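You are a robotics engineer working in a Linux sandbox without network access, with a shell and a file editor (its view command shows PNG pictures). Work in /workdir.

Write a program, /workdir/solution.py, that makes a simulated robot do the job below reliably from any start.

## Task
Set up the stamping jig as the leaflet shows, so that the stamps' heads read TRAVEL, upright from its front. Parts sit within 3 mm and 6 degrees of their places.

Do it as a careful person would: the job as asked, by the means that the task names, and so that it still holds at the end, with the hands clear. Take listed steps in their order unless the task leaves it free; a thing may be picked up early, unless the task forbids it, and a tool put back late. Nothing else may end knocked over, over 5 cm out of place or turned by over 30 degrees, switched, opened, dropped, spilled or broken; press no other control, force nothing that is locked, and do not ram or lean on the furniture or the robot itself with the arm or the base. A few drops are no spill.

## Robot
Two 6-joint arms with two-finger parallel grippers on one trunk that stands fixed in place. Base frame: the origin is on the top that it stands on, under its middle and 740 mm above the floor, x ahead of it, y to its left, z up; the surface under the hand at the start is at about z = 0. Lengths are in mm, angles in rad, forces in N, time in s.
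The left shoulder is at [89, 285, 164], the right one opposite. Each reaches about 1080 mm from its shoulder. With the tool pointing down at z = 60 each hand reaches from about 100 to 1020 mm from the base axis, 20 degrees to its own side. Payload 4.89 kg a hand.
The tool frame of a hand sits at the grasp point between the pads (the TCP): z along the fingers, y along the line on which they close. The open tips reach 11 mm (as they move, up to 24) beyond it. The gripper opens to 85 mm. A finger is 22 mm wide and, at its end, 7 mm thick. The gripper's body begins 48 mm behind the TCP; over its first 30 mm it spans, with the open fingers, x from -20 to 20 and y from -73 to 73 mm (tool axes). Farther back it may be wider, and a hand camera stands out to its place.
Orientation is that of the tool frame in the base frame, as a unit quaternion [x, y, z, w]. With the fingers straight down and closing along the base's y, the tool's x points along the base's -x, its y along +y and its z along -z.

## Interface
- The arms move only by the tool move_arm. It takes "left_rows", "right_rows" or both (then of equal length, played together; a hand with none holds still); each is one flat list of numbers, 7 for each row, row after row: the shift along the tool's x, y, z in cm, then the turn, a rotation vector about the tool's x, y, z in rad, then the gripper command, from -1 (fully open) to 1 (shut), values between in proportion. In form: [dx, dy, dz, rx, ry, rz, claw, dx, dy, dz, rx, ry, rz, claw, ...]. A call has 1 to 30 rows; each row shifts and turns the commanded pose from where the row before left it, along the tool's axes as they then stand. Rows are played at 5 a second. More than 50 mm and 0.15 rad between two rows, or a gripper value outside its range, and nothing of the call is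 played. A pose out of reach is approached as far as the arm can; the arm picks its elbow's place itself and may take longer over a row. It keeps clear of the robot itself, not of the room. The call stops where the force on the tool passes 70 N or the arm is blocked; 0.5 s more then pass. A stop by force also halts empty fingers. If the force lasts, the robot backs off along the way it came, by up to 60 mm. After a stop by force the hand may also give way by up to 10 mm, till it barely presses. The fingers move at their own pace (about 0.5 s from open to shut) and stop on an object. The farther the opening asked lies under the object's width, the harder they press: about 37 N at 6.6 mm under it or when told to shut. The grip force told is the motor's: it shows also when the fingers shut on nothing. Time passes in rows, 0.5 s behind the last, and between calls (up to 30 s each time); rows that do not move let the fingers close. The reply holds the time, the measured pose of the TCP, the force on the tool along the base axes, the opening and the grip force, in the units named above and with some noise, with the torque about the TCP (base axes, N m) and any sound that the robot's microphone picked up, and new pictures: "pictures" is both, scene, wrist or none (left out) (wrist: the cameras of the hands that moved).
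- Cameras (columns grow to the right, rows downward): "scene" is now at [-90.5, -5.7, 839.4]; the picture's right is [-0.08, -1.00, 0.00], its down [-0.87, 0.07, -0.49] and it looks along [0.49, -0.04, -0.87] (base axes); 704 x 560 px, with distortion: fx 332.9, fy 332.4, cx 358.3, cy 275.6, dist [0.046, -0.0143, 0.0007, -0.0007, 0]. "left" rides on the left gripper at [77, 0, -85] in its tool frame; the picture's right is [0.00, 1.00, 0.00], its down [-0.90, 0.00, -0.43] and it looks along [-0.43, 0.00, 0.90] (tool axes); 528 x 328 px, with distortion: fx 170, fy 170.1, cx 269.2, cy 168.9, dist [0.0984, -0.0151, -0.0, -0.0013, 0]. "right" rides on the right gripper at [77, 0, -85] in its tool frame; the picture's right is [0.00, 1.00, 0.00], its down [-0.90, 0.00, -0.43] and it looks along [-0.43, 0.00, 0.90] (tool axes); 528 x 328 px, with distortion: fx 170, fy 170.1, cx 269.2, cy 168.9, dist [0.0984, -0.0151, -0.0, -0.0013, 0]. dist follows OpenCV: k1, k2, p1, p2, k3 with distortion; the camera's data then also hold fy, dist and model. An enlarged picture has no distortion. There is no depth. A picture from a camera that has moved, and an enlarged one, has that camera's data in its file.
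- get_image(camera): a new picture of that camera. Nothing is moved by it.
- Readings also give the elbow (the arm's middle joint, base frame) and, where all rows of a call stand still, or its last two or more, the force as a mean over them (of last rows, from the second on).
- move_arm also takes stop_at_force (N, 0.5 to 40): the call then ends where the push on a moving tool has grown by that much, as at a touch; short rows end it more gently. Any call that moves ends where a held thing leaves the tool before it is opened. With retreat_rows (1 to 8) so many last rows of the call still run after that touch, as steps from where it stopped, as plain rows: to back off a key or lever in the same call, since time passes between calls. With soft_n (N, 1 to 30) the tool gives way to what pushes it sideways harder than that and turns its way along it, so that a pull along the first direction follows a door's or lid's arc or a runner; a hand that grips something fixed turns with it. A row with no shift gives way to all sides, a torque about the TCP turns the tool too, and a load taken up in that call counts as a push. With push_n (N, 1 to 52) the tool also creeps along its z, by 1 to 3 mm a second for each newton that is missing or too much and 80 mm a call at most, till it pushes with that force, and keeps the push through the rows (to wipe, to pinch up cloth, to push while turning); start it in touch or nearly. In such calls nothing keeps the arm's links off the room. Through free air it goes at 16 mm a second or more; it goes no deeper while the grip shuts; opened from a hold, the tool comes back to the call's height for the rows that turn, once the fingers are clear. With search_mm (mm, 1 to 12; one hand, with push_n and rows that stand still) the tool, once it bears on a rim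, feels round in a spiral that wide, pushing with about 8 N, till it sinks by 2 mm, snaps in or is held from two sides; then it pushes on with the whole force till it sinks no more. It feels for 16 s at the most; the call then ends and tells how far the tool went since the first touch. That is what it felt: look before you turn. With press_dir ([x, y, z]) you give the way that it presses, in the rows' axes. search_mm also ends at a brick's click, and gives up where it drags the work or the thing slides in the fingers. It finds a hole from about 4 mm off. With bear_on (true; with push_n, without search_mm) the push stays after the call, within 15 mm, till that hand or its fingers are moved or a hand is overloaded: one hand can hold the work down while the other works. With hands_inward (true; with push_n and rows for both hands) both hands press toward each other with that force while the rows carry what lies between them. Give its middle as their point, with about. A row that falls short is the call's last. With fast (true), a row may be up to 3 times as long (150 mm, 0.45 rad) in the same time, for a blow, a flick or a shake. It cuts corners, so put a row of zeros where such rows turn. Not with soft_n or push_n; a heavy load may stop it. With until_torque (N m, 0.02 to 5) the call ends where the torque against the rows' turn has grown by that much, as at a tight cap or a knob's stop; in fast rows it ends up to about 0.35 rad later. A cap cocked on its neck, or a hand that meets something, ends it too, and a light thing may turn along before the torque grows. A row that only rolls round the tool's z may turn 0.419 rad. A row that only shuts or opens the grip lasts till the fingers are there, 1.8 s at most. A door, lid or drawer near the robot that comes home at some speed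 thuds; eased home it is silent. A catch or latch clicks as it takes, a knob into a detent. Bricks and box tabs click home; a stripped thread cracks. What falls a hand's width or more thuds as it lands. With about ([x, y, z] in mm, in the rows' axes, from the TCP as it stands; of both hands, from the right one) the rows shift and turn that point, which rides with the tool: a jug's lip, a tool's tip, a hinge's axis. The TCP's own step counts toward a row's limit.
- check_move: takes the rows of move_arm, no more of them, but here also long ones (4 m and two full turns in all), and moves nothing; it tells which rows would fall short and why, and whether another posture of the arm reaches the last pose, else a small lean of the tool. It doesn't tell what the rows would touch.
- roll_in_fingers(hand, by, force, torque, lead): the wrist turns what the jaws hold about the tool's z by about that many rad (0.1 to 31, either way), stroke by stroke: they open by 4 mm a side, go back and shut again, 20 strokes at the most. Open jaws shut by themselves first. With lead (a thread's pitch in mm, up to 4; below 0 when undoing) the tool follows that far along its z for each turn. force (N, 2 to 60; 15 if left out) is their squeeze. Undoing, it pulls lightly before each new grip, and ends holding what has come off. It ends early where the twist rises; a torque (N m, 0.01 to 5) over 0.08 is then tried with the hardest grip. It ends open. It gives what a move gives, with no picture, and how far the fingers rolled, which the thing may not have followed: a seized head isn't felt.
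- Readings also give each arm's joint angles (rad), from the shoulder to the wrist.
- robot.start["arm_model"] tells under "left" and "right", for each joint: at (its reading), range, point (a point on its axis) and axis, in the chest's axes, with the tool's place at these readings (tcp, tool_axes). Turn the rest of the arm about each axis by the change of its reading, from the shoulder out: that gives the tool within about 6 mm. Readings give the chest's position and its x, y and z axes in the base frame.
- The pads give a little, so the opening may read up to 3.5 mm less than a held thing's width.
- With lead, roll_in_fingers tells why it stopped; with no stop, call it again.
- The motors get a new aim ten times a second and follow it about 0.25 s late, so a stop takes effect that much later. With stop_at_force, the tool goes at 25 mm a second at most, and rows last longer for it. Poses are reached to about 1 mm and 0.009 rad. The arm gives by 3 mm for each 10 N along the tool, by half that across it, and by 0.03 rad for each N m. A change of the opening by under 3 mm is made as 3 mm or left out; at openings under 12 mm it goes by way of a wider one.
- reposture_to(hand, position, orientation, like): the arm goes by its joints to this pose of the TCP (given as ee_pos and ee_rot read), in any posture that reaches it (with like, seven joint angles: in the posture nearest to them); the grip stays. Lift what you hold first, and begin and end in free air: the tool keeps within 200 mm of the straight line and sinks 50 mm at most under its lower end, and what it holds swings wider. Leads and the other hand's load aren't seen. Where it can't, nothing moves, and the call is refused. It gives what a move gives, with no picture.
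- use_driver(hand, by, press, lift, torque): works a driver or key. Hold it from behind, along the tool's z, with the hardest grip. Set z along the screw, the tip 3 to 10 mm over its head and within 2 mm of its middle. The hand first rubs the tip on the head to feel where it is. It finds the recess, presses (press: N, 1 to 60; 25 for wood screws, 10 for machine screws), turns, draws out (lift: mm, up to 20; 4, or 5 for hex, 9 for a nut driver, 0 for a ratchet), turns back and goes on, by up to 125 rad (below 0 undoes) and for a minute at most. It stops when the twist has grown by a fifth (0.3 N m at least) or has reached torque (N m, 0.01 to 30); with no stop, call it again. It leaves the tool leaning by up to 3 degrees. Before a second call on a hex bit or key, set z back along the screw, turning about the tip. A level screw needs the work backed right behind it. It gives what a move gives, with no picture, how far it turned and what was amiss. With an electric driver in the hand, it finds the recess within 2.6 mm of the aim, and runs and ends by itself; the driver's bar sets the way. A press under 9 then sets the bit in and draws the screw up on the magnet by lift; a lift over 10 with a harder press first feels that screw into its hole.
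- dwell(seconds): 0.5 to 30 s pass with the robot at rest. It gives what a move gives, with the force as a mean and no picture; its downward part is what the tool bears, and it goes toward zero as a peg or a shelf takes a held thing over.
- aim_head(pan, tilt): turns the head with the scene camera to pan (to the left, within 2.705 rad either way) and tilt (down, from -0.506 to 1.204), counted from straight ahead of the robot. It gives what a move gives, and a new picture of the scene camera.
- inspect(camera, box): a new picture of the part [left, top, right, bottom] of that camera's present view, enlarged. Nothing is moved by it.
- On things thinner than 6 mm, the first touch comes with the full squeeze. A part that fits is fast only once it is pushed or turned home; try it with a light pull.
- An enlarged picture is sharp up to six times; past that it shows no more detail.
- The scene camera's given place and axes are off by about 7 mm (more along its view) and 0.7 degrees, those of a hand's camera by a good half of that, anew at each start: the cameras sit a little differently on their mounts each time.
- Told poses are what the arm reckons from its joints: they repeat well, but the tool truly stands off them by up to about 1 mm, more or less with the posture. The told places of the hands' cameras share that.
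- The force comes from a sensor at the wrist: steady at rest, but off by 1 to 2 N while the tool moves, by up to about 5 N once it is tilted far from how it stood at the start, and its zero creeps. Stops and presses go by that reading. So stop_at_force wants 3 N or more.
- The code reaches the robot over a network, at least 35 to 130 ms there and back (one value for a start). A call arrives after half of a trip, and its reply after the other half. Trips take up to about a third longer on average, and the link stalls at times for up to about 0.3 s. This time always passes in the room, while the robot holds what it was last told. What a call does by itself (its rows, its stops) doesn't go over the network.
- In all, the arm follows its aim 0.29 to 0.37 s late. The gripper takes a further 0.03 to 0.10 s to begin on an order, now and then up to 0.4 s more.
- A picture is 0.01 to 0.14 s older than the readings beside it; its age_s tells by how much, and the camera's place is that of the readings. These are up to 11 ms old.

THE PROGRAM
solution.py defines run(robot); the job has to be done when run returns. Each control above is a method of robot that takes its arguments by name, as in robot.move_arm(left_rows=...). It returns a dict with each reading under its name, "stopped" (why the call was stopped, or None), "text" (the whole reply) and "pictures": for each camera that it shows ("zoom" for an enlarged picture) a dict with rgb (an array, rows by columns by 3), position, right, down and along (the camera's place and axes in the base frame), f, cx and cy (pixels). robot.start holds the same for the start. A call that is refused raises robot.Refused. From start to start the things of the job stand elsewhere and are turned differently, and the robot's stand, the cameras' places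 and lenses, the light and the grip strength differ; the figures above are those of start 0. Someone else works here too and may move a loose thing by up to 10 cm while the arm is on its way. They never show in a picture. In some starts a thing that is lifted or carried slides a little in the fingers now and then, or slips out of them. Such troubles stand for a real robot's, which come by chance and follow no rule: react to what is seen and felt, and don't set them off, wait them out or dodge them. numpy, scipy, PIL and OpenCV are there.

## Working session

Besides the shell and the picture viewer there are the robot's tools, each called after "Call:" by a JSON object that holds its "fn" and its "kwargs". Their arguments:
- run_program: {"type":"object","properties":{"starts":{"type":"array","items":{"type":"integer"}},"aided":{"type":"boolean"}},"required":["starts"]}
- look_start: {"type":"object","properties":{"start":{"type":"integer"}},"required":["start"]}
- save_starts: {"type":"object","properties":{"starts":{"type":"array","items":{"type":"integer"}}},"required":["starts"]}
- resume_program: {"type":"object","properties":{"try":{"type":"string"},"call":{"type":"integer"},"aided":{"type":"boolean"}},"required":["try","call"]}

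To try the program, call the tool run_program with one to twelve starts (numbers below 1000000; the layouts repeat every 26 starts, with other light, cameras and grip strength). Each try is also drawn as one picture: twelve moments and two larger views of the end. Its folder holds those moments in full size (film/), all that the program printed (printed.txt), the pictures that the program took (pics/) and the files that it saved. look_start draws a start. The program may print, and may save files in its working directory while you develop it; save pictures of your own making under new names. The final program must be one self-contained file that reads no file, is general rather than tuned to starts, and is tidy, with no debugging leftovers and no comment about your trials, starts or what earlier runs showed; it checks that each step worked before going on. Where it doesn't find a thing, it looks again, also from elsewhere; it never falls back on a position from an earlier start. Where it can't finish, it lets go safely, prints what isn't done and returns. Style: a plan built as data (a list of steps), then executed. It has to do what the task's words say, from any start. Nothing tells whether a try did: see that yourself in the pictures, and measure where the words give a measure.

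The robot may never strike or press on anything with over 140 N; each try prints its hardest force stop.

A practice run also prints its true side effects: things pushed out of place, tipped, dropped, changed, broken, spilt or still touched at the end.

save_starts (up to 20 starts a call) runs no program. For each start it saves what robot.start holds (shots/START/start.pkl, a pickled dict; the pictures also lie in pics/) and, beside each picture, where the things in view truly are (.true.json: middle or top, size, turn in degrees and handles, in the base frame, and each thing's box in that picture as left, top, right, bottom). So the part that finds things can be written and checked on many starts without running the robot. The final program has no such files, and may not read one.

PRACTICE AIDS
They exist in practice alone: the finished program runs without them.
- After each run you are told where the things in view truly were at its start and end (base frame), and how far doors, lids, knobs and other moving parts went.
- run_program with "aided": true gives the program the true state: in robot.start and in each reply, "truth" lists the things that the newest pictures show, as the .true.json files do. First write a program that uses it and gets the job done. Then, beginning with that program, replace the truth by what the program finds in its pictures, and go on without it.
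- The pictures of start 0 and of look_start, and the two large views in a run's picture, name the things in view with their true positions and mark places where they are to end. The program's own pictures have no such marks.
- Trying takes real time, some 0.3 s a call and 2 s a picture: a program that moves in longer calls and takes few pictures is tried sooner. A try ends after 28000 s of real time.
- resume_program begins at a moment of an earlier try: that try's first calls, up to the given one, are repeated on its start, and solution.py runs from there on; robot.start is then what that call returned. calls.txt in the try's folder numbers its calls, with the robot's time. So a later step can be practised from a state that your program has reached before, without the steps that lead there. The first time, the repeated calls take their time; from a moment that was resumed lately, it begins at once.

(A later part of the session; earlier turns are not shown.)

```bash
cd /workdir && cat dev/p6_job.py
```

```text
# ---------------------------------------------------------------- the job

LOOK_HEIGHT = 138.0     # of the TCP; the tips then pass over everything on the mat
CLEAR_HEIGHT = 108.0    # of the lowest point of whatever is carried
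HIGH = 305.0            # over the leaflet and under the shelf
LOOK_OPENING = 56.0
ATTEMPTS = 8
SURVEY_STATIONS = [(300, 0), (300, -240), (300, 240), (370, -380), (390, 120), (390, -150), (350, 400), (240, 60)]


def nearest_turn(found, expected):
    """A symmetric thing's pose, half turned if that brings it nearer to the expected one."""
    return found if abs(wrap(heading(found) - heading(expected))) < math.pi / 2 else found @ HALF_TURN


def at_height(tool, z):
    return shifted(tool, z=z - tool[2, 3])


def square_region(centre, radius, z):
    return [(centre[0] + i * radius, centre[1] + j * radius, z) for i in (-1, 0, 1) for j in (-1, 0, 1)]


def grasp_pose(kind, where, place, flip, tilt):
    """The tool pose that grips a thing at a place along it, leaning with it by up to the tilt."""
    pivot = (kind.tip_level + kind.size[2]) / 2
    swing = unit(np.cross((0, 0, 1), where[:3, 2]))
    excess = max(lean(where) - tilt, 0) if lean(where) > 0.06 else lean(where)
    frame = nudged(where @ flat(place, 0, pivot), np.r_[0, 0, 0, -excess * swing])
    return frame @ flat(0, 0, kind.tip_level - pivot + tip_reach(kind.size[1]), flip) @ DOWN


def slanted_grasp(where):
    """The tool pose that grips a lying stamp from 45 degrees over its head, the camera on the upper side."""
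    return where @ pose((12, 0, 9.2), (0, math.pi / 4, 0)) @ flat(0, 0, tip_reach(STAMP_SIZE[0])) @ DOWN


def centred(grip):
    """A thing's pose in the tool frame once the pads have squared it up between them."""
    across = np.sign(grip[1, 1]) * np.array([0.0, 1.0, 0.0])
    along = unit(grip[:3, 0] * (1, 0, 1))
    result = pose(grip[:3, 3] * (1, 0, 1))
    result[:3, :3] = np.column_stack([along, across, np.cross(along, across)])
    return result


@dataclass
class Sighting:
    """A thing that has been measured, and the views that showed it."""
    kind: Kind
    pose: np.ndarray
    views: list


class Job:
    def __init__(self, robot):
        self.hands = {side: Hand(robot, side) for side in ("right", "left")}
        self.hand = self.hands["right"]
        self.jig = None
        self.fitted = []
        self.last_seen = {}
        self.astray = None      # about where the present stamp is, once it is out of both the rack and the hand
        self.blocks = 0         # how often something was in the way of the fingers for the present part
        self.held = None        # the kind of thing in the fingers
        self.grip = None        # and its pose in the tool frame

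    # ------------------------------------------------------------ getting about

    def prepare(self):
        """Both hands rise off the leaflet and draw back, and the left one makes room."""
        for hand in self.hands.values():
            up = at_height(hand.tool, max(hand.tool[2, 3], HIGH))
            hand.move(up, downward(min(up[0, 3], 360), up[1, 3], HIGH, 0))
            hand.set_opening(LOOK_OPENING)
        self.swing(self.hands["left"], math.radians(150))

    def swing(self, hand, bearing):
        """Takes a hand round its arm's foot, stretching it once it is past the bench."""
        dx, dy = hand.tool[:2, 3] - hand.foot
        start, goals = math.atan2(dy, dx), []
        for angle in np.linspace(start, bearing, math.ceil(abs(bearing - start) / 0.3) + 2)[1:]:
            radius = np.interp(angle, [0.0, 1.2, 2.6], [330, 400, 560])
            spot = hand.foot + radius * np.array([math.cos(angle), math.sin(angle)])
            goals.append(downward(*spot, HIGH, hand.bearing(spot)))
        hand.move(*goals)

    def safe_height(self):
        if self.held is not None:
            return max(LOOK_HEIGHT, CLEAR_HEIGHT + box_corners(self.grip, self.held.size)[:, 2].max())
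        return LOOK_HEIGHT if self.astray is None else LOOK_HEIGHT + 30

    def route(self, goal, start=None, height=None):
        """Up, across and down to the goal."""
        start = self.hand.aim if start is None else start
        height = height or self.safe_height()
        return [at_height(start, max(height, start[2, 3])), at_height(goal, max(height, goal[2, 3])), goal]

    def first_in_reach(self, tools):
        return next((tool for tool in tools if self.hand.can_reach(*self.route(tool))), None)

    def travel(self, tool):
        self.hand.move(*self.route(tool), step=25 if self.held else 40)
        self.hand.rest()
        self.check_hold()

    def go(self, *choices):
        """Goes to the first of these tool poses that is in reach."""
        tool = self.first_in_reach(choices)
        if tool is None:
            raise Trouble(f"the {self.hand.side} hand cannot reach the place")
        self.travel(tool)

    @staticmethod
    def over_rack(rack):
        return [flat(*rack[:2, 3], 175, facing) @ flat(50, 0, 0) @ DOWN for facing in (0, -0.8, 0.8, -1.6, 1.6, 3.1)]

    def viewpoints(self, where, aside=38.0):
        """Tool poses that look along a thing from a little to one side, the handiest first."""
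        poses = []
        for rank, (along, across, turn) in enumerate([(0, aside, 0), (50, aside, 0), (-50, aside, 0), (0, 0, math.pi / 2)]):
            for flip in (0, math.pi):
                for side in (1, -1):
                    frame = flat(*where[:2, 3], self.safe_height(), heading(where) + flip + turn)
                    tool = frame @ flat(along, side * across, 0) @ DOWN
                    swivel = abs(self.hand.wrist(tool) - self.hand.wrist(self.hand.aim))
                    poses.append((10 * rank + swivel + (tool[0, 3] - where[0, 3]) / 100, tool))
        return [tool for _, tool in sorted(poses, key=lambda item: item[0])]

    # ------------------------------------------------------------ looking

    def covers(self, kind):
        """What may hide a thing of this kind: the jig, or, for the jig, what the hand holds."""
        if kind.name != "jig":
            return [(self.jig, jig_kind(self.fitted).shape.solids)]
        if self.held is None:
            return []
        length, width, height = self.held.size
        return [(self.hand.tool @ self.grip, Shape().solid(length + 3, width + 3, -1, height + 1).solids)]

    def close_views(self, where, size, margin=8.0):
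        spans = [(-0.5, 0.02), (-0.02, 0.5)] if size[0] > 100 else [(-0.5, 0.5)]
        views = [self.hand.look(box_corners(where, size, margin, span)) for span in spans]
        return [view for view in views if view]

    def sightings(self, kind, centre, radius):
        view = self.hand.look(square_region(centre, radius, kind.size[2]))
        return sight(view, kind, np.array(centre, float), radius + 60) if view else []

    def lookouts(self, kind, guess):
        """Takes the hand to one place after another, and yields the middle and radius of what it overlooks there."""
        side = {"jig": 0, RACK.name: 240}.get(kind.name, -240) if guess is None else guess[1, 3]
        stations = sorted(SURVEY_STATIONS[:3], key=lambda station: abs(station[1] - side)) + SURVEY_STATIONS[3:]
        places = [([downward(x, y, 280, 0)], (x - 10, y), 230) for x, y in stations]
        if guess is not None:
            places.insert(0, (self.over_rack(guess) if kind is RACK else self.viewpoints(guess), guess[:2, 3], 130))
        for tools, centre, radius in places:
            tool = self.first_in_reach(tools)
            if tool is not None:
                self.travel(tool)
                yield centre, radius

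    def identify(self, kinds, centre, radius):
        """The sighting of a thing that has the colour and the edges of one of these kinds, or None."""
        best, found = GOOD_FIT, None
        for rough in self.sightings(kinds[0], centre, radius):
            views = self.close_views(rough, kinds[0].size, 14)
            for kind in kinds:
                loose = kind if self.hand.calibrated else replace(kind, slack=ANY_WAY)
                fit = settle_on(views, loose, rough, self.covers(kind))
                if merit_of(fit) > best and (kind.slack is ANY_WAY or lean(fit.pose) < 0.3):
                    best, found = fit.score, Sighting(kind, fit.pose, views)
                if best > SURE_FIT:
                    return found
        return found

    def locate(self, kinds, guess=None):
        """Finds a thing and measures it from close above. The hand goes low only over what has been identified."""
        for centre, radius in self.lookouts(kinds[0], guess):
            aimed_at = guess if radius < 200 else None
            for _ in range(4):
                found = self.identify(kinds, centre, radius)
                if found is None:
                    break
                if aimed_at is not None:
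                    change = gap(aimed_at, nearest_turn(found.pose, aimed_at))
                    if np.linalg.norm(change[:2]) < 25 and abs(change[5]) < 0.3:
                        return found
                aimed_at, centre, radius = found.pose, found.pose[:2, 3], 130
                self.go(*self.viewpoints(aimed_at))
        raise Trouble(f"the {kinds[0].name} was not found")

    def look_again(self, found):
        """The sighting, improved by a look from where the hand stands now; None if that look doesn't bear it out."""
        kind, covers = found.kind, self.covers(found.kind)
        views = self.close_views(found.pose, kind.size)
        fit = refine(found.views + views, kind.shape, found.pose, kind.slack, covers, reaches=(3, 2, 1.5, 1, 0.8, 0.6, 0.6))
        check = refine(views, kind.shape, fit.pose, LEVEL, covers, reaches=(0.6,))
        return Sighting(kind, fit.pose, found.views + views) if check.score > GOOD_FIT else None

    # ------------------------------------------------------------ the jig

    def study_jig(self):
        """Looks at the jig from all round. That tells where the camera sits on its hand, and which side is the front."""
        hand, kind = self.hand, jig_kind(self.fitted)
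        for _ in range(ATTEMPTS):
            self.jig = self.locate([kind], self.jig).pose
            stations, poses = [], []
            for tool in self.stations_round(self.jig):
                self.travel(tool)
                found = self.identify([kind], self.jig[:2, 3], 130)
                if found:
                    poses.append(nearest_turn(found.pose, self.jig))
                    stations.append(found.views)
            if len(stations) < 3:
                continue
            fit = learn_mount(hand, stations, poses, kind)
            singles = [refine(views, kind.shape, fit.pose, LEVEL) for views in stations]
            agree = all(np.linalg.norm(gap(fit.pose, single.pose)[:2]) < 0.8 and single.score > GOOD_FIT for single in singles)
            if not agree:
                hand.mount_error = np.eye(4)
                continue
            hand.calibrated = True
            front = self.front_side(sum(stations, []), fit.pose)
            if front:
                self.jig = fit.pose if front < 0 else fit.pose @ HALF_TURN
                return
        raise Trouble("the jig could not be measured")

    def stations_round(self, jig):
        """Tool poses that look at the jig from its four sides, in the order of the wrist's turn."""
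        stations = []
        for quarter in range(4):
            for skew in (0, 0.3, -0.3):
                frame = flat(*jig[:2, 3], LOOK_HEIGHT, heading(jig) + quarter * math.pi / 2 + skew)
                tool = frame @ (flat(-25, 0, 0) if quarter % 2 else flat(15, 0, 35 * quarter)) @ DOWN
                if self.hand.can_reach(*self.route(tool)):
                    stations.append(tool)
                    break
        return sorted(stations, key=self.hand.wrist, reverse=self.hand.wrist(self.hand.aim) > 0)

    @staticmethod
    def front_side(views, jig):
        """The sign of y on the long side that bears the red label, or 0 if that isn't clear."""
        reds = [max((red for red in (redness(view, jig, side) for view in views) if red is not None), default=0.1)
                for side in (-1, 1)]
        return 0 if max(reds) < 0.35 or abs(reds[0] - reds[1]) < 0.25 else (-1 if reds[0] > reds[1] else 1)

    def measure_jig(self):
        """Measures the jig from where the hand stands. Tells whether it is still where it was."""
        kind = jig_kind(self.fitted)
        views = self.close_views(self.jig, kind.size)
        fit = refine(views, kind.shape, self.jig, LEVEL, self.covers(kind))
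        if fit.score < GOOD_FIT or fit.count < 25 or np.linalg.norm(gap(self.jig, fit.pose)[:2]) > 2.5:
            return False
        self.jig = fit.pose
        return True

    def find_jig_again(self):
        found = nearest_turn(self.locate([jig_kind(self.fitted)], self.jig).pose, self.jig)
        if abs(gap(self.jig, found)[5]) > 0.6:
            views = []
            for tool in self.stations_round(found):
                self.go(at_height(tool, max(tool[2, 3], self.safe_height())))
                views += self.close_views(found, JIG_SIZE)
            front = self.front_side(views, found)
            if not front:
                raise Trouble("the jig's front could not be told")
            found = found if front < 0 else found @ HALF_TURN
        self.jig = found

    # ------------------------------------------------------------ finding the parts

    def read_rack(self, centre, radius):
        """Notes the stamps that stand in the rack, if it is in view, and returns them by letter."""
        for rack in self.sightings(RACK, centre, radius)[:2]:
            floor = shifted(rack, z=SOCKET_FLOOR)
            view = self.hand.look(box_corners(shifted(floor, z=STAMP_SIZE[2]), (150, 100, 0)))
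            stamps = read_stamps(view, floor, 90, 70) if view else {}
            if stamps:
                self.last_seen[RACK.name] = rack
                self.last_seen.update({f"stamp {letter}": where for letter, where in stamps.items()})
                return stamps
        return {}

    def standing_stray(self, part, centre, radius):
        """The sighting of a stamp that stands anywhere in this region, or None."""
        ticks = np.linspace(-radius, radius, 2 * math.ceil(radius / 100) + 1)[1::2]
        for dx, dy in itertools.product(ticks, repeat=2):
            middle = np.array([centre[0] + dx, centre[1] + dy, STAMP_SIZE[2] + BASE_TOP])
            view = self.hand.look(square_region(middle, 65, middle[2]))
            where = standing_stamp(view, part.letter, middle, 80) if view else None
            if where is not None:
                views = self.close_views(where, STAMP_SIZE, 12)
                fit = refine(views, STAMP.shape, where, (10, 10, 5, 0.03, 0.03, 0.1), self.covers(STAMP))
                if fit.score > GOOD_FIT:
                    return Sighting(STAMP, fit.pose, views)
        return None

    def find_stray(self, part):
        """A stamp that stands or lies anywhere. A second look from aside tells it from a drawing."""
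< truncated lines 303-359 >
...rt.kind else [found.pose]):
                grasp, goal = (grasp_pose(kind, where, place, flip, tilt) for where in (found.pose, seat))
                cost = abs(hand.wrist(grasp) - hand.wrist(goal)) + 0.3 * abs(hand.wrist(grasp) - hand.wrist(hand.aim))
                cost += 0.5 * (grasp[0, 0] + goal[0, 0]) + 3 * (max(abs(hand.wrist(grasp)), abs(hand.wrist(goal))) > 2.7)
                options.append((cost, flip, hand.harder(grasp, margin), hand.harder(goal, margin)))
            for _, flip, grasp, goal in sorted(options, key=lambda option: option[0]):
                if hand.can_reach(*self.route(grasp), *self.route(goal, grasp, height)):
                    return lambda where: grasp_pose(kind, where, place, flip, tilt)
        raise Trouble(f"the {part.name} is out of reach")

    def pick(self, part, found, grasp_of):
        """Takes a last look at the part from just over it, grips it and lifts it free."""
        hand, kind = self.hand, found.kind
        corners = carry(inverse(grasp_of(found.pose)), box_corners(found.pose, kind.size))
        depth = kind.size[2] - kind.tip_level
        approach = max(depth, min(tip_reach(0) - corners[:, 2].min(), depth + 12)) + 10
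        over = grasp_of(found.pose) @ flat(0, 0, -approach)
        self.go(at_height(over, max(over[2, 3], self.safe_height())))
        hand.set_opening(np.ptp(corners[:, 1]) + 11)
        hand.creep(over)
        found = self.look_again(found) if found.views else self.read_again(part, found.pose)
        if found is None:
            raise Trouble(f"the {part.name} is no longer where it was seen")

        grasp = grasp_of(found.pose)
        hand.line_up(grasp @ flat(0, 0, -approach))
        hand.sink(approach, 4.0 if depth > 10 else 2.0, 6, along=grasp[:3, 2])
        if -difference(grasp, hand.tool)[2] > min(depth - 0.5, 8):
            raise Blocked(f"the fingers did not get down round the {part.name}")
        hand.set_opening(0)
        if abs(hand.opening - kind.size[1] + 1) > 3:
            raise Trouble(f"the {part.name} is not between the fingers")
        self.held, self.grip = kind, centred(inverse(hand.tool) @ found.pose)
        self.astray = None
        hand.move(shifted(hand.aim, z=30 if part.letter else 12), step=8)
        self.check_hold()

    def has_slipped(self):
        return self.held is not None and self.hand.opening < self.held.size[1] - 5

    def check_hold(self):
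        if self.has_slipped():
            raise Trouble(f"the {self.held.name} slipped out of the fingers")

    def measure_grip(self):
        """Sees how the part sits in the fingers."""
        self.check_hold()
        kind = self.held
        views = self.close_views(self.hand.tool @ self.grip, kind.size, 10)
        tool, loose = self.hand.tool, (3, 0.7, 3, 0.01, 0.05, 0.01)
        expected = tool @ self.grip
        # One view tells little about how far down a stamp hangs, so that is kept unless the stamp has moved.
        best = refine(views, kind.shape, expected, (3, 0.7, 0.3, 0.01, 0.05, 0.01) if kind is STAMP else loose)
        slide = np.linalg.norm(box_corners(best.pose, kind.size) - box_corners(expected, kind.size), axis=1).max()
        if best.score < 0.8 or slide > 2.5:
            for pitch in (0, 0.1, -0.1, 0.22, -0.22):
                start = search(views, kind.shape, tool @ pose(turn=(0, pitch, 0)) @ self.grip, {0: 12, 2: 12, 4: 0.07})
                best = max(best, refine(views, kind.shape, start, loose), key=lambda fit: fit.score)
        if best.score < 0.5:
            raise Trouble(f"the {kind.name} could not be made out in the fingers")
        self.grip = inverse(tool) @ best.pose

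    def let_go(self, part, widen=10):
        """Opens the fingers, draws them out along their length and rises. Notes where the part was left."""
        hand = self.hand
        where = hand.tool @ self.grip
        hand.set_opening(hand.opening + widen)
        self.held = None
        self.note_loose(part, where)
        hand.move(hand.aim @ flat(0, 0, -30), step=10)
        hand.move(at_height(hand.aim, max(hand.aim[2, 3], LOOK_HEIGHT)))
        hand.set_opening(LOOK_OPENING)

    def note_loose(self, part, where):
        if part.letter:
            self.astray = flat(*where[:2, 3], 0, heading(where))
        else:
            self.last_seen[part.name] = flat(*where[:2, 3], 0, heading(where))

    # ------------------------------------------------------------ righting what has fallen over

    def clear_places(self, half_length):
        """Frames on bare mat, with room along their +x for the tool to lean, and so much either way along their y."""
        self.go(*(downward(200, 0, 280, facing) for facing in (0, 0.6, -0.6)))
        view = self.hand.look(square_region((130, 30), 300, 0))
        spots = itertools.product((130, 160, 100, 190, 70), (160, 220, 100, -140, -200, 280, 40, -80, -20))
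        for (x, y), degrees in itertools.product(spots, (90, 270, 135, 225, 180)):
            frame = flat(x, y, 0, math.radians(degrees))
            if is_bare(view, frame @ flat(35, 0, 0), 85, half_length):
                yield frame

    def holding(self, where):
        """The tool pose that holds the part at this pose, shifted so that it just stands on the mat."""
        return shifted(where, z=-box_corners(where, self.held.size)[:, 2].min()) @ inverse(self.grip)

    def set_down(self, part, choices, widen=10):
        """Sets the held part on the mat, by feel, in the first of these poses that is in reach."""
        hand = self.hand
        where = next((where for where in choices if hand.can_reach(*self.route(hand.harder(self.holding(where), 10)))), None)
        if where is None:
            raise Trouble(f"there is no clear place in reach for the {part.name}")
        self.travel(shifted(self.holding(where), z=30))
        self.measure_grip()
        hand.line_up(shifted(self.holding(where), z=10))
        if not hand.sink(18, 1.5, 4):
            raise Trouble(f"the {part.name} did not touch the mat")
        self.check_hold()
        self.let_go(part, widen)

    def top_side(self, guide):
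        """The tipped guide's pose, turned so that its +y face is the one that belongs on top."""
        widths = []
        for side in (1, -1):
            frames = [guide @ flat(along, side * 15, 0, -side * math.pi / 2) for along in (0, 30, -30)]
            tool = self.first_in_reach(downward(*frame[:2, 3], LOOK_HEIGHT, heading(frame)) for frame in frames)
            if tool is None:
                return guide
            self.travel(tool)
            widths.append(bevel_width(self.close_views(guide, TIPPED_GUIDE.size), guide, side))
        return guide if widths[0] >= widths[1] else guide @ HALF_TURN

    def tip_upright(self, part):
        """Sets the guide down leaning past its balance, so that it settles on its underside."""
        leaning = flat(0, 0, 0, math.pi / 2) @ pose(turn=(0.82, 0, 0))
        self.set_down(part, (frame @ leaning for frame in self.clear_places(105)), widen=6)

    def lay_out(self, part):
        """Lays a stamp where a slanted grip can reach it."""
        def in_reach(frame):
            return self.hand.can_reach(*self.route(self.hand.harder(slanted_grasp(frame), 10)))

        self.set_down(part, filter(in_reach, self.clear_places(45)))

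    def stand_up(self, part):
        """Turns a stamp in the slanted grip by a quarter and stands it on the mat."""
        upright = flat(0, 0, 0, math.pi) @ pose(turn=(0, -math.pi / 2, 0))
        self.set_down(part, (frame @ upright for frame in self.clear_places(45)))

    def take_upright(self, part):
        """Picks the part up, first setting it on its feet if it has fallen over."""
        for _ in range(3):
            found = self.find(part)
            if found.kind is TIPPED_GUIDE:
                found.pose = self.top_side(found.pose)
            self.pick(part, found, self.choose_grasp(part, found))
            if found.kind is part.kind:
                return
            if found.kind is TIPPED_GUIDE:
                self.tip_upright(part)
            else:
                self.lay_out(part)
                self.pick(part, self.locate([LYING_STAMP], self.astray), slanted_grasp)
                self.stand_up(part)
        raise Trouble(f"the {part.name} does not stay upright")

    # ------------------------------------------------------------ placing

    def tool_over(self, part, rise):
        """The tool poses that hold the part this far over its seat, the one that turns the wrist least first."""
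        tools = [shifted(seat, z=rise) @ inverse(self.grip) for seat in self.seats(part)]
        return sorted(tools, key=lambda tool: abs(self.hand.wrist(tool) - self.hand.wrist(self.hand.aim)))

    def bring_over_seat(self, part):
        """Carries the part to just over its seat, and lines it up by looks at the jig and at the grip."""
        hand, hover = self.hand, part.entry + 4
        # Beside the jig, the part hides little of it and is itself seen against the bare mat.
        beside, rise = (50, CLEAR_HEIGHT - part.seat[2, 3]) if part.letter else (36, POST_TOP + 22 - part.seat[2, 3])
        for _ in range(3):
            tool = self.first_in_reach(self.tool_over(part, 0))
            spots = [] if tool is None else [shifted(tool, z=rise) @ flat(0, side * beside, 0) for side in (1, -1)]
            self.go(*sorted(spots, key=lambda spot: spot[0, 3]))
            self.measure_grip()
            if self.measure_jig():
                break
            self.find_jig_again()
        else:
            raise Trouble("the jig does not stay in place")
        hand.move(self.tool_over(part, rise)[0], step=15)
        hand.line_up(self.tool_over(part, hover)[0], self.grip[:3, 3])

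    def height_over_seat(self, part):
        return (self.hand.tool @ self.grip)[2, 3] - part.seat[2, 3]

    def put(self, part):
        """Lowers the part onto its seat by feel, and lets go only once the seat bears it."""
        hand = self.hand
        self.bring_over_seat(part)
        self.check_hold()
        touched = hand.sink(self.height_over_seat(part) - part.entry + 4, 1.0, 11 if part.kind is GUIDE else 7)
        if not touched:
            hand.sink(self.height_over_seat(part) - 3, 2.0, 9)
        if self.height_over_seat(part) < part.entry - 2.5:
            touched = hand.sink(self.height_over_seat(part) + 6, 1.0, 6)
        self.check_hold()
        if not touched or abs(self.height_over_seat(part)) > min(part.entry / 2.4, 5):
            raise Trouble(f"the {part.name} came to {self.height_over_seat(part):.0f} mm over its seat")
        self.let_go(part)

    def is_seated(self, part):
        """Looks, from over the jig, whether the part sits in its place."""
        seat = self.jig @ part.seat
        if part.letter:
            view = self.hand.look(box_corners(shifted(seat, z=STAMP_SIZE[2]), (12, 12, 0), 10))
            where = read_stamps(view, seat, 12, 12).get(part.letter) if view else None
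            return where is not None and np.abs(gap(seat, where)[:2]).max() < 2.5 and abs(gap(seat, where)[5]) < 0.09
        views, covers = self.close_views(seat, part.kind.size), [(self.jig, posts().solids)]
        fit = refine(views, part.kind.shape, seat, (10, 10, 0.5, 1e-4, 0.005, 0.1), covers)
        error = np.abs(difference(seat, fit.pose))
        return fit.score > 0.75 and error[:2].max() < 1.8 and error[2] < 3 and error[4:].max() < 0.02

    def install(self, part):
        problem, self.blocks = None, 0
        for _ in range(ATTEMPTS):
            try:
                if self.held not in (None, part.kind):
                    self.lay_aside(part)
                if self.held is None:
                    self.take_upright(part)
                self.put(part)
                if not self.is_seated(part):
                    raise Trouble(f"the {part.name} does not sit in its place")
                self.last_seen[part.name], self.astray = self.jig @ part.seat, None
                self.fitted.append(part)
                return
            except Trouble as trouble:
                problem = trouble
                print(f"Trying again: {trouble}.")
                self.back_off(part)
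                if isinstance(trouble, Blocked) and self.held is None:
                    self.make_room(part)
        if self.held is not None:
            self.lay_aside(part)
        raise problem

    def make_room(self, part):
        """The next grip goes to another place on the part. A guide that lies close by the tag is laid aside."""
        self.blocks += 1
        if part.kind is TAG and self.blocks == 2:
            guide = parts_in_order()[1]
            try:
                self.take_upright(guide)
                self.lay_aside(guide)
            except Trouble:
                self.back_off(guide)

    def back_off(self, part):
        """Rises clear after a mishap, and notes where the part fell if it did."""
        hand = self.hand
        hand.rest()
        if self.has_slipped():
            self.note_loose(part, hand.tool @ self.grip)
            self.held = None
        elif self.held is None and hand.claw > 0.99:
            hand.set_opening(hand.opening + 6)
        hand.move(at_height(hand.aim, max(hand.aim[2, 3], self.safe_height())), step=12)
        if self.held is None:
            hand.set_opening(LOOK_OPENING)

    def lay_aside(self, part):
        across = flat(0, 0, 0, math.pi / 2)
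        self.set_down(part, (frame @ across for frame in self.clear_places(max(self.held.size[0] / 2 + 10, 45))))

    def check_word(self):
        """Reads the heads from above, from the jig's front."""
        self.find_jig_again()
        self.go(*(flat(*self.jig[:2, 3], 190, facing) @ flat(60, 0, 0) @ DOWN for facing in (0, 0.8, -0.8)))
        wrong = [part.name for part in self.fitted if part.letter and not self.is_seated(part)]
        if wrong:
            raise Trouble(f"not in place: {', '.join(wrong)}")

    def withdraw(self):
        self.go(downward(330, -300, HIGH, 0))


def build_plan():
    """The steps as (what it achieves, the method of Job, its arguments), in the leaflet's order."""
    return [("make room for the working hand", Job.prepare, ()),
            ("find the jig and its front", Job.study_jig, ()),
            *((f"put the {part.name} in place", Job.install, (part,)) for part in parts_in_order()),
            (f"check that the heads read {WORD}", Job.check_word, ()),
            ("take the hands clear", Job.withdraw, ())]


def run(robot):
    job, plan = Job(robot), build_plan()
    for index, (_, action, arguments) in enumerate(plan):
        try:
            action(job, *arguments)
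        except (Trouble, robot.Refused) as trouble:
            print(f"Stopped: {trouble}.")
            print("Not done: " + "; ".join(name for name, _, _ in plan[index:]) + ".")
            return
    print(f"The jig is set up and reads {WORD}.")
```

```bash
cd /workdir && sed -n 298,365p dev/p6_job.py; cat dev/p2_things.py
```

```text
                    return Sighting(STAMP, fit.pose, views)
        return None

    def find_stray(self, part):
        """A stamp that stands or lies anywhere. A second look from aside tells it from a drawing."""
        for centre, radius in self.lookouts(LYING_STAMP, self.astray):
            found = self.standing_stray(part, centre, radius) or self.identify([LYING_STAMP], centre, radius)
            if found:
                self.go(*(shifted(self.hand.aim, *step) for step in ((-30, 40), (-30, -40), (0, 50))))
                found = self.look_again(found)
            if found:
                self.astray = found.pose
                return found
            if part.letter in self.read_rack(centre, radius):
                return Sighting(STAMP, self.last_seen.pop(part.name), [])
        raise Trouble(f"{part.name} was not found")

    def find(self, part):
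        if not part.letter:
            found = self.locate([kind for kind in (part.kind, part.fallen) if kind], self.last_seen.get(part.name))
            self.last_seen[part.name] = found.pose
            return found
        if self.astray is None and part.name not in self.last_seen:
            for centre, radius in self.lookouts(RACK, self.last_seen.get(RACK.name)):
                if part.letter in self.read_rack(centre, radius):
                    break
        if part.name in self.last_seen:
            return Sighting(STAMP, self.last_seen.pop(part.name), [])
        return self.find_stray(part)

    def read_again(self, part, where):
        """The sighting of a stamp in the rack from close above, or None if it isn't there any more."""
        view = self.hand.look(box_corners(shifted(where, z=40), (12, 12, 30), 8))
        start = search([view], LABEL, where, {0: 4, 1: 4})
        fit = refine([view], LABEL, start, (3, 3, 0.3, 0.005, 0.005, 0.1), reaches=(1.2, 1, 0.8, 0.6, 0.6))
        reading = read_letter(view, fit.pose) if fit.score > GOOD_FIT else None
        if reading and reading[0] == part.letter and abs(gap(where, reading[1])[5]) < 0.3:
            return Sighting(STAMP, reading[1], [])
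        return None

    # ------------------------------------------------------------ picking

    def seats(self, part):
        seat = self.jig @ part.seat
        return [seat] if part.letter else [seat, seat @ HALF_TURN]

    def crowding(self, tool):
        """How far the stamps in the rack and the jig's posts and stamps reach into the way of the fingers."""
        tops = [carry(where, (0, 0, STAMP_SIZE[2])) for name, where in self.last_seen.items() if name[:-1] == "stamp "]
        tops += [carry(self.jig, (x, 0, POST_TOP)) for x in (-POST_X, POST_X)]
        x, y, z = carry(inverse(tool), tops).T
        half_span = np.interp(z, [-30, -15, 5, 24], [75, 60, 32, 26])
        return float(np.sum((z < 24) * np.minimum(24 - np.abs(x), half_span - np.abs(y)).clip(0)))

    def choose_grasp(self, part, found):
        """Where along a part, which way round and how tilted to grip it, so that the jig is in reach with it."""
        hand, kind = self.hand, found.kind
        height = max(CLEAR_HEIGHT + kind.tip_level + tip_reach(0), LOOK_HEIGHT)
        places = sorted(kind.grip_places, key=lambda place: self.crowding(grasp_pose(kind, found.pose, place, 0, 0.36)))
        for tilt, margin, place in itertools.product((0.36, 0.18, 0), (10, 0), np.roll(places, -self.blocks)):
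            options = []
            for flip, seat in itertools.product((0, math.pi), self.seats(part) if kind is part.kind else [found.pose]):
                grasp, goal = (grasp_pose(kind, where, place, flip, tilt) for where in (found.pose, seat))
                cost = abs(hand.wrist(grasp) - hand.wrist(goal)) + 0.3 * abs(hand.wrist(grasp) - hand.wrist(hand.aim))
                cost += 0.5 * (grasp[0, 0] + goal[0, 0]) + 3 * (max(abs(hand.wrist(grasp)), abs(hand.wrist(goal))) > 2.7)
                options.append((cost, flip, hand.harder(grasp, margin), hand.harder(goal, margin)))
            for _, flip, grasp, goal in sorted(options, key=lambda option: option[0]):
                if hand.can_reach(*self.route(grasp), *self.route(goal, grasp, height)):


# ---------------------------------------------------------------- the things of the job
# Each thing's frame lies in the middle of its underside, x along its length. The word runs
# along the jig's x, the jig's front faces -y, and a stamp's letter stands upright along its y.

WORD = "TRAVEL"
BASE_TOP, ANVIL_TOP, PIN_TOP, COLLAR_TOP, POST_TOP = 16.0, 25.0, 31.0, 34.0, 62.0
POST_X, PIN_X, SLOT_PITCH = 81.0, 59.0, 17.0
TAG_SIZE, GUIDE_SIZE, STAMP_SIZE = (132.0, 20.0, 2.0), (190.0, 28.0, 20.0), (12.0, 12.0, 70.0)
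JIG_SIZE, RACK_SIZE = (190.0, 68.0, BASE_TOP), (160.0, 110.0, 28.0)
LABEL_WIDTH, TAPER_LENGTH, FACE_WIDTH, SOCKET_FLOOR = 10.7, 8.5, 8.8, 4.0

LETTER_STROKES = {
    "A": [[(-2.9, -4), (-0.1, 3.6), (0.1, 3.6), (2.9, -4)], [(-1.8, -1.3), (1.8, -1.3)]],
    "E": [[(2.5, 3.1), (-2.1, 3.1), (-2.1, -3.1), (2.7, -3.1)], [(-2.1, 0), (2.2, 0)]],
    "F": [[(2.3, 3.1), (-1.9, 3.1), (-1.9, -4)], [(-1.9, -0.4), (2.2, -0.4)]],
    "K": [[(-2.5, 4), (-2.5, -4)], [(2.8, 4), (-2, -0.9)], [(-0.4, 0.3), (2.9, -4)]],
    "L": [[(-1.85, 4), (-1.85, -3.1), (2.4, -3.1)]],
    "R": [[(-2.45, -4), (-2.45, 3.1), (1.2, 3.1), (2.3, 2.5), (2.6, 1.4), (2.2, 0.3), (1, -0.3), (-2.45, -0.3)],
          [(0.7, -0.3), (2.9, -4)]],
    "T": [[(-2.6, 3.1), (2.6, 3.1)], [(0, 3.1), (0, -4)]],
    "V": [[(-2.9, 4), (-0.1, -3.6), (0.1, -3.6), (2.9, 4)]],
}


def slot_x(index):
    return (index - (len(WORD) - 1) / 2) * SLOT_PITCH


def posts():
    shape = Shape()
    for x in (-POST_X, POST_X):
        shape.solid(18, 18, 0, COLLAR_TOP, x).solid(8, 8, 0, POST_TOP - 2, x)
    return shape


def jig_shape():
    length, width, _ = JIG_SIZE
    shape = posts().solid(length - 1, width - 1, 0, BASE_TOP - 0.3).solid(132, 14, 0, ANVIL_TOP - 0.1)
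    shape.rectangle(length - 0.6, width - 0.9, BASE_TOP - 0.3).rectangle(131.8, 13.8, ANVIL_TOP - 0.1, steps=(3, 1.2))
    for x in (-POST_X, POST_X):
        shape.circle(18, COLLAR_TOP, x, 28).circle(4, POST_TOP, x, 8)
    return shape


def tag_shape():
    length, width, height = TAG_SIZE
    shape = Shape().solid(length, width, -0.5, height)
    shape.rectangle(length, width, height, steps=(3, 1.5)).rectangle(length, width, 0)
    return shape.circle(5.1, height, -PIN_X).circle(5.1, height, PIN_X)


def guide_openings(z):
    shape = Shape().circle(8.8, z, -POST_X, 20).circle(8.8, z, POST_X, 20)
    for index in range(len(WORD)):
        shape.rectangle(12.8, 12.8, z, slot_x(index), steps=(3, 2.5))
    return shape


def guide_shape():
    length, width, height = GUIDE_SIZE
    shape = guide_openings(height - 1.1).solid(length, width, -0.5, height - 1.2)
    return shape.rectangle(length - 0.3, width - 0.3, height).rectangle(length, width, 0, steps=(8, 4))


def tipped_guide_shape():
    """The guide on one of its long sides, the slots looking along y."""
    length, height, width = GUIDE_SIZE
    shape = Shape().solid(length, width - 1.7, -0.5, height)
    shape.rectangle(length - 0.3, width - 0.3, height, steps=(4, 1)).rectangle(length, width, 0, steps=(8, 2))
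    for side in (-1, 1):
        shape.join(guide_openings(0), pose((0, side * (width / 2 - 0.8), height / 2), (math.pi / 2, 0, 0)))
    return shape


def label_shape():
    return Shape().rectangle(LABEL_WIDTH, LABEL_WIDTH, STAMP_SIZE[2], steps=(1, 1))


def stamp_shape():
    width, _, height = STAMP_SIZE
    shape = label_shape().solid(width, width, TAPER_LENGTH - 0.5, height).solid(FACE_WIDTH, FACE_WIDTH, -0.5, height)
    for side, z in ((width, height - 0.6), (width, TAPER_LENGTH), (FACE_WIDTH, 0)):
        shape.rectangle(side, side, z, steps=(1, 1))
    for corner in np.array([(1, 1, 0), (1, -1, 0), (-1, 1, 0), (-1, -1, 0)]) * (width / 2 - 0.12):
        shape.line(corner + (0, 0, TAPER_LENGTH), corner + (0, 0, height), 2.5)
    return shape


def lying_stamp_shape():
    """A stamp on its side, the head towards +x."""
    width, _, length = STAMP_SIZE
    shape = Shape().solid(length - TAPER_LENGTH, width, -0.5, width, TAPER_LENGTH / 2)
    shape.solid(length, FACE_WIDTH, -0.5, (width + FACE_WIDTH) / 2)
    for z in (0, width):
        shape.rectangle(length - TAPER_LENGTH, width - 0.2, z, TAPER_LENGTH / 2, steps=(2.5, 1))
    for y, z in itertools.product((-0.5, 0.5), repeat=2):
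        tip = (-length / 2, y * FACE_WIDTH, width / 2 + z * FACE_WIDTH)
        shape.line(tip, (TAPER_LENGTH - length / 2, y * width, width / 2 + z * width), 1)
        shape.line(tip, (-length / 2, 0, tip[2]), 1)
    return shape


def ramp(value, low, high):
    return np.clip((value - low) / (high - low), 0, 1)


# How much a pixel looks like a material, from how much warmer (red over blue), greener
# (green over red) and lighter it is than the mat.

def like_steel(warm, green, light):
    return ramp(green, -0.06, -0.14) * ramp(warm, 0.55, 0.35)


def like_brass(warm, green, light):
    return ramp(warm, 0.6, 1.5)


def like_blue(warm, green, light):
    return ramp(warm, -0.6, -1.0)


def like_wood(warm, green, light):
    return ramp(warm, 0.3, 0.5)


LEVEL = (10, 10, 0.01, 1e-4, 1e-4, 0.1)
ANY_WAY = (10, 10, 10, 0.05, 0.1, 0.1)


@dataclass(eq=False)
class Kind:
    """What a thing looks like, how it may lie and where it is gripped."""
    name: str
    size: tuple
    shape: Shape
    colour: object = None
    slack: tuple = LEVEL
    rests: tuple = ((0, 0, 0),)     # likely heights of its underside, each with a slope and a roll
    aliases: tuple = ()             # changes of its pose after which it looks nearly the same
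    tip_level: float = 0.0          # where the finger tips go, above its underside
    grip_places: tuple = (0,)       # where along its length it may be gripped, the best first


def level(*heights):
    return [(height, 0, 0) for height in heights]


def sloping(height, slope, roll=0.0):
    return sorted({(height, i * slope, j * roll) for i in (-1, 1) for j in (-1, 1)})


NEXT_SLOTS = (flat(SLOT_PITCH, 0, 0), flat(-SLOT_PITCH, 0, 0))
TAG = Kind("brass tag", TAG_SIZE, tag_shape(), like_brass, ANY_WAY,
           (*level(19, 10, 0, ANVIL_TOP + 3), *sloping(15, 0.1), *sloping(6, 0.1), *sloping(30, 0.3)),
           tip_level=-4.5, grip_places=(0, 22, -22, 40, -40))
GUIDE = Kind("stamp guide", GUIDE_SIZE, guide_shape(), like_blue, ANY_WAY,
             (*level(10), *sloping(7, 0.08), *level(0, 19), *sloping(6, 0, 0.3), *sloping(6, 0, 0.6),
              *level(COLLAR_TOP, POST_TOP - 5), *sloping(25, 0.25)),
             NEXT_SLOTS, tip_level=5, grip_places=(0, 25, -25, 45, -45))
TIPPED_GUIDE = Kind("stamp guide", (190.0, 20.0, 28.0), tipped_guide_shape(), like_blue, ANY_WAY,
                    (*level(0, 10), *sloping(7, 0.08), *sloping(4, 0, 0.45), *level(20), *sloping(25, 0.25)),
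                    NEXT_SLOTS, tip_level=19, grip_places=(0, 25, -25, 45, -45))
# The pads are wider than a slot: gripping off-centre keeps them clear of the stamp set before.
STAMP = Kind("stamp", STAMP_SIZE, stamp_shape(), None, ANY_WAY, tip_level=50, grip_places=(4,))
LYING_STAMP = Kind("stamp", (70.0, 12.0, 12.0), lying_stamp_shape(), like_steel, ANY_WAY,
                   (*level(14, 0, RACK_SIZE[2], 54), *sloping(9, 0.28), *sloping(17, 0.55), *sloping(40, 0.45)),
                   (HALF_TURN,), tip_level=2.5, grip_places=(0, 12, -12, 24, -24))
RACK = Kind("stamp rack", RACK_SIZE, Shape(), like_wood)
LABEL = label_shape()


@dataclass(eq=False)
class Part:
    """A thing that goes into the jig."""
    name: str
    kind: Kind
    fallen: Kind            # what it is once it has fallen over, if it can
    seat: np.ndarray        # its pose in the jig's frame
    entry: float            # how far above its seat it first meets the jig
    letter: str = ""


def parts_in_order():
    foot = ANVIL_TOP + TAG_SIZE[2]
    return [Part(TAG.name, TAG, None, flat(0, 0, ANVIL_TOP), PIN_TOP - ANVIL_TOP),
            Part(GUIDE.name, GUIDE, TIPPED_GUIDE, flat(0, 0, COLLAR_TOP), POST_TOP - COLLAR_TOP),
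            *(Part(f"stamp {letter}", STAMP, LYING_STAMP, flat(slot_x(index), 0, foot),
                   COLLAR_TOP + GUIDE_SIZE[2] - foot, letter) for index, letter in enumerate(WORD))]


def jig_kind(fitted):
    """The jig as it looks with these parts in it. Once the guide is on, the guide stands for it."""
    guided = any(part.kind is GUIDE for part in fitted)
    shape = posts().join(GUIDE.shape, flat(0, 0, COLLAR_TOP)) if guided else jig_shape()
    for part in fitted:
        if part.kind is not GUIDE:
            length, width, height = part.kind.size
            x, _, z = part.seat[:3, 3]
            shape.solid(length + 2, width + 2, z - 1, z + height, x)
    if guided:
        return Kind("jig", (*GUIDE_SIZE[:2], COLLAR_TOP + GUIDE_SIZE[2]), shape, like_blue, aliases=NEXT_SLOTS)
    return Kind("jig", JIG_SIZE, shape, like_steel)


def box_corners(where, size, margin=0.0, span=(-0.5, 0.5)):
    """The corners of a thing's box, or of the part of it between two shares of its length."""
    length, width, height = size
    return carry(where, [(x, y, z) for x in (span[0] * length - margin, span[1] * length + margin)
                         for y in (-width / 2 - margin, width / 2 + margin) for z in (0, height)])
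```

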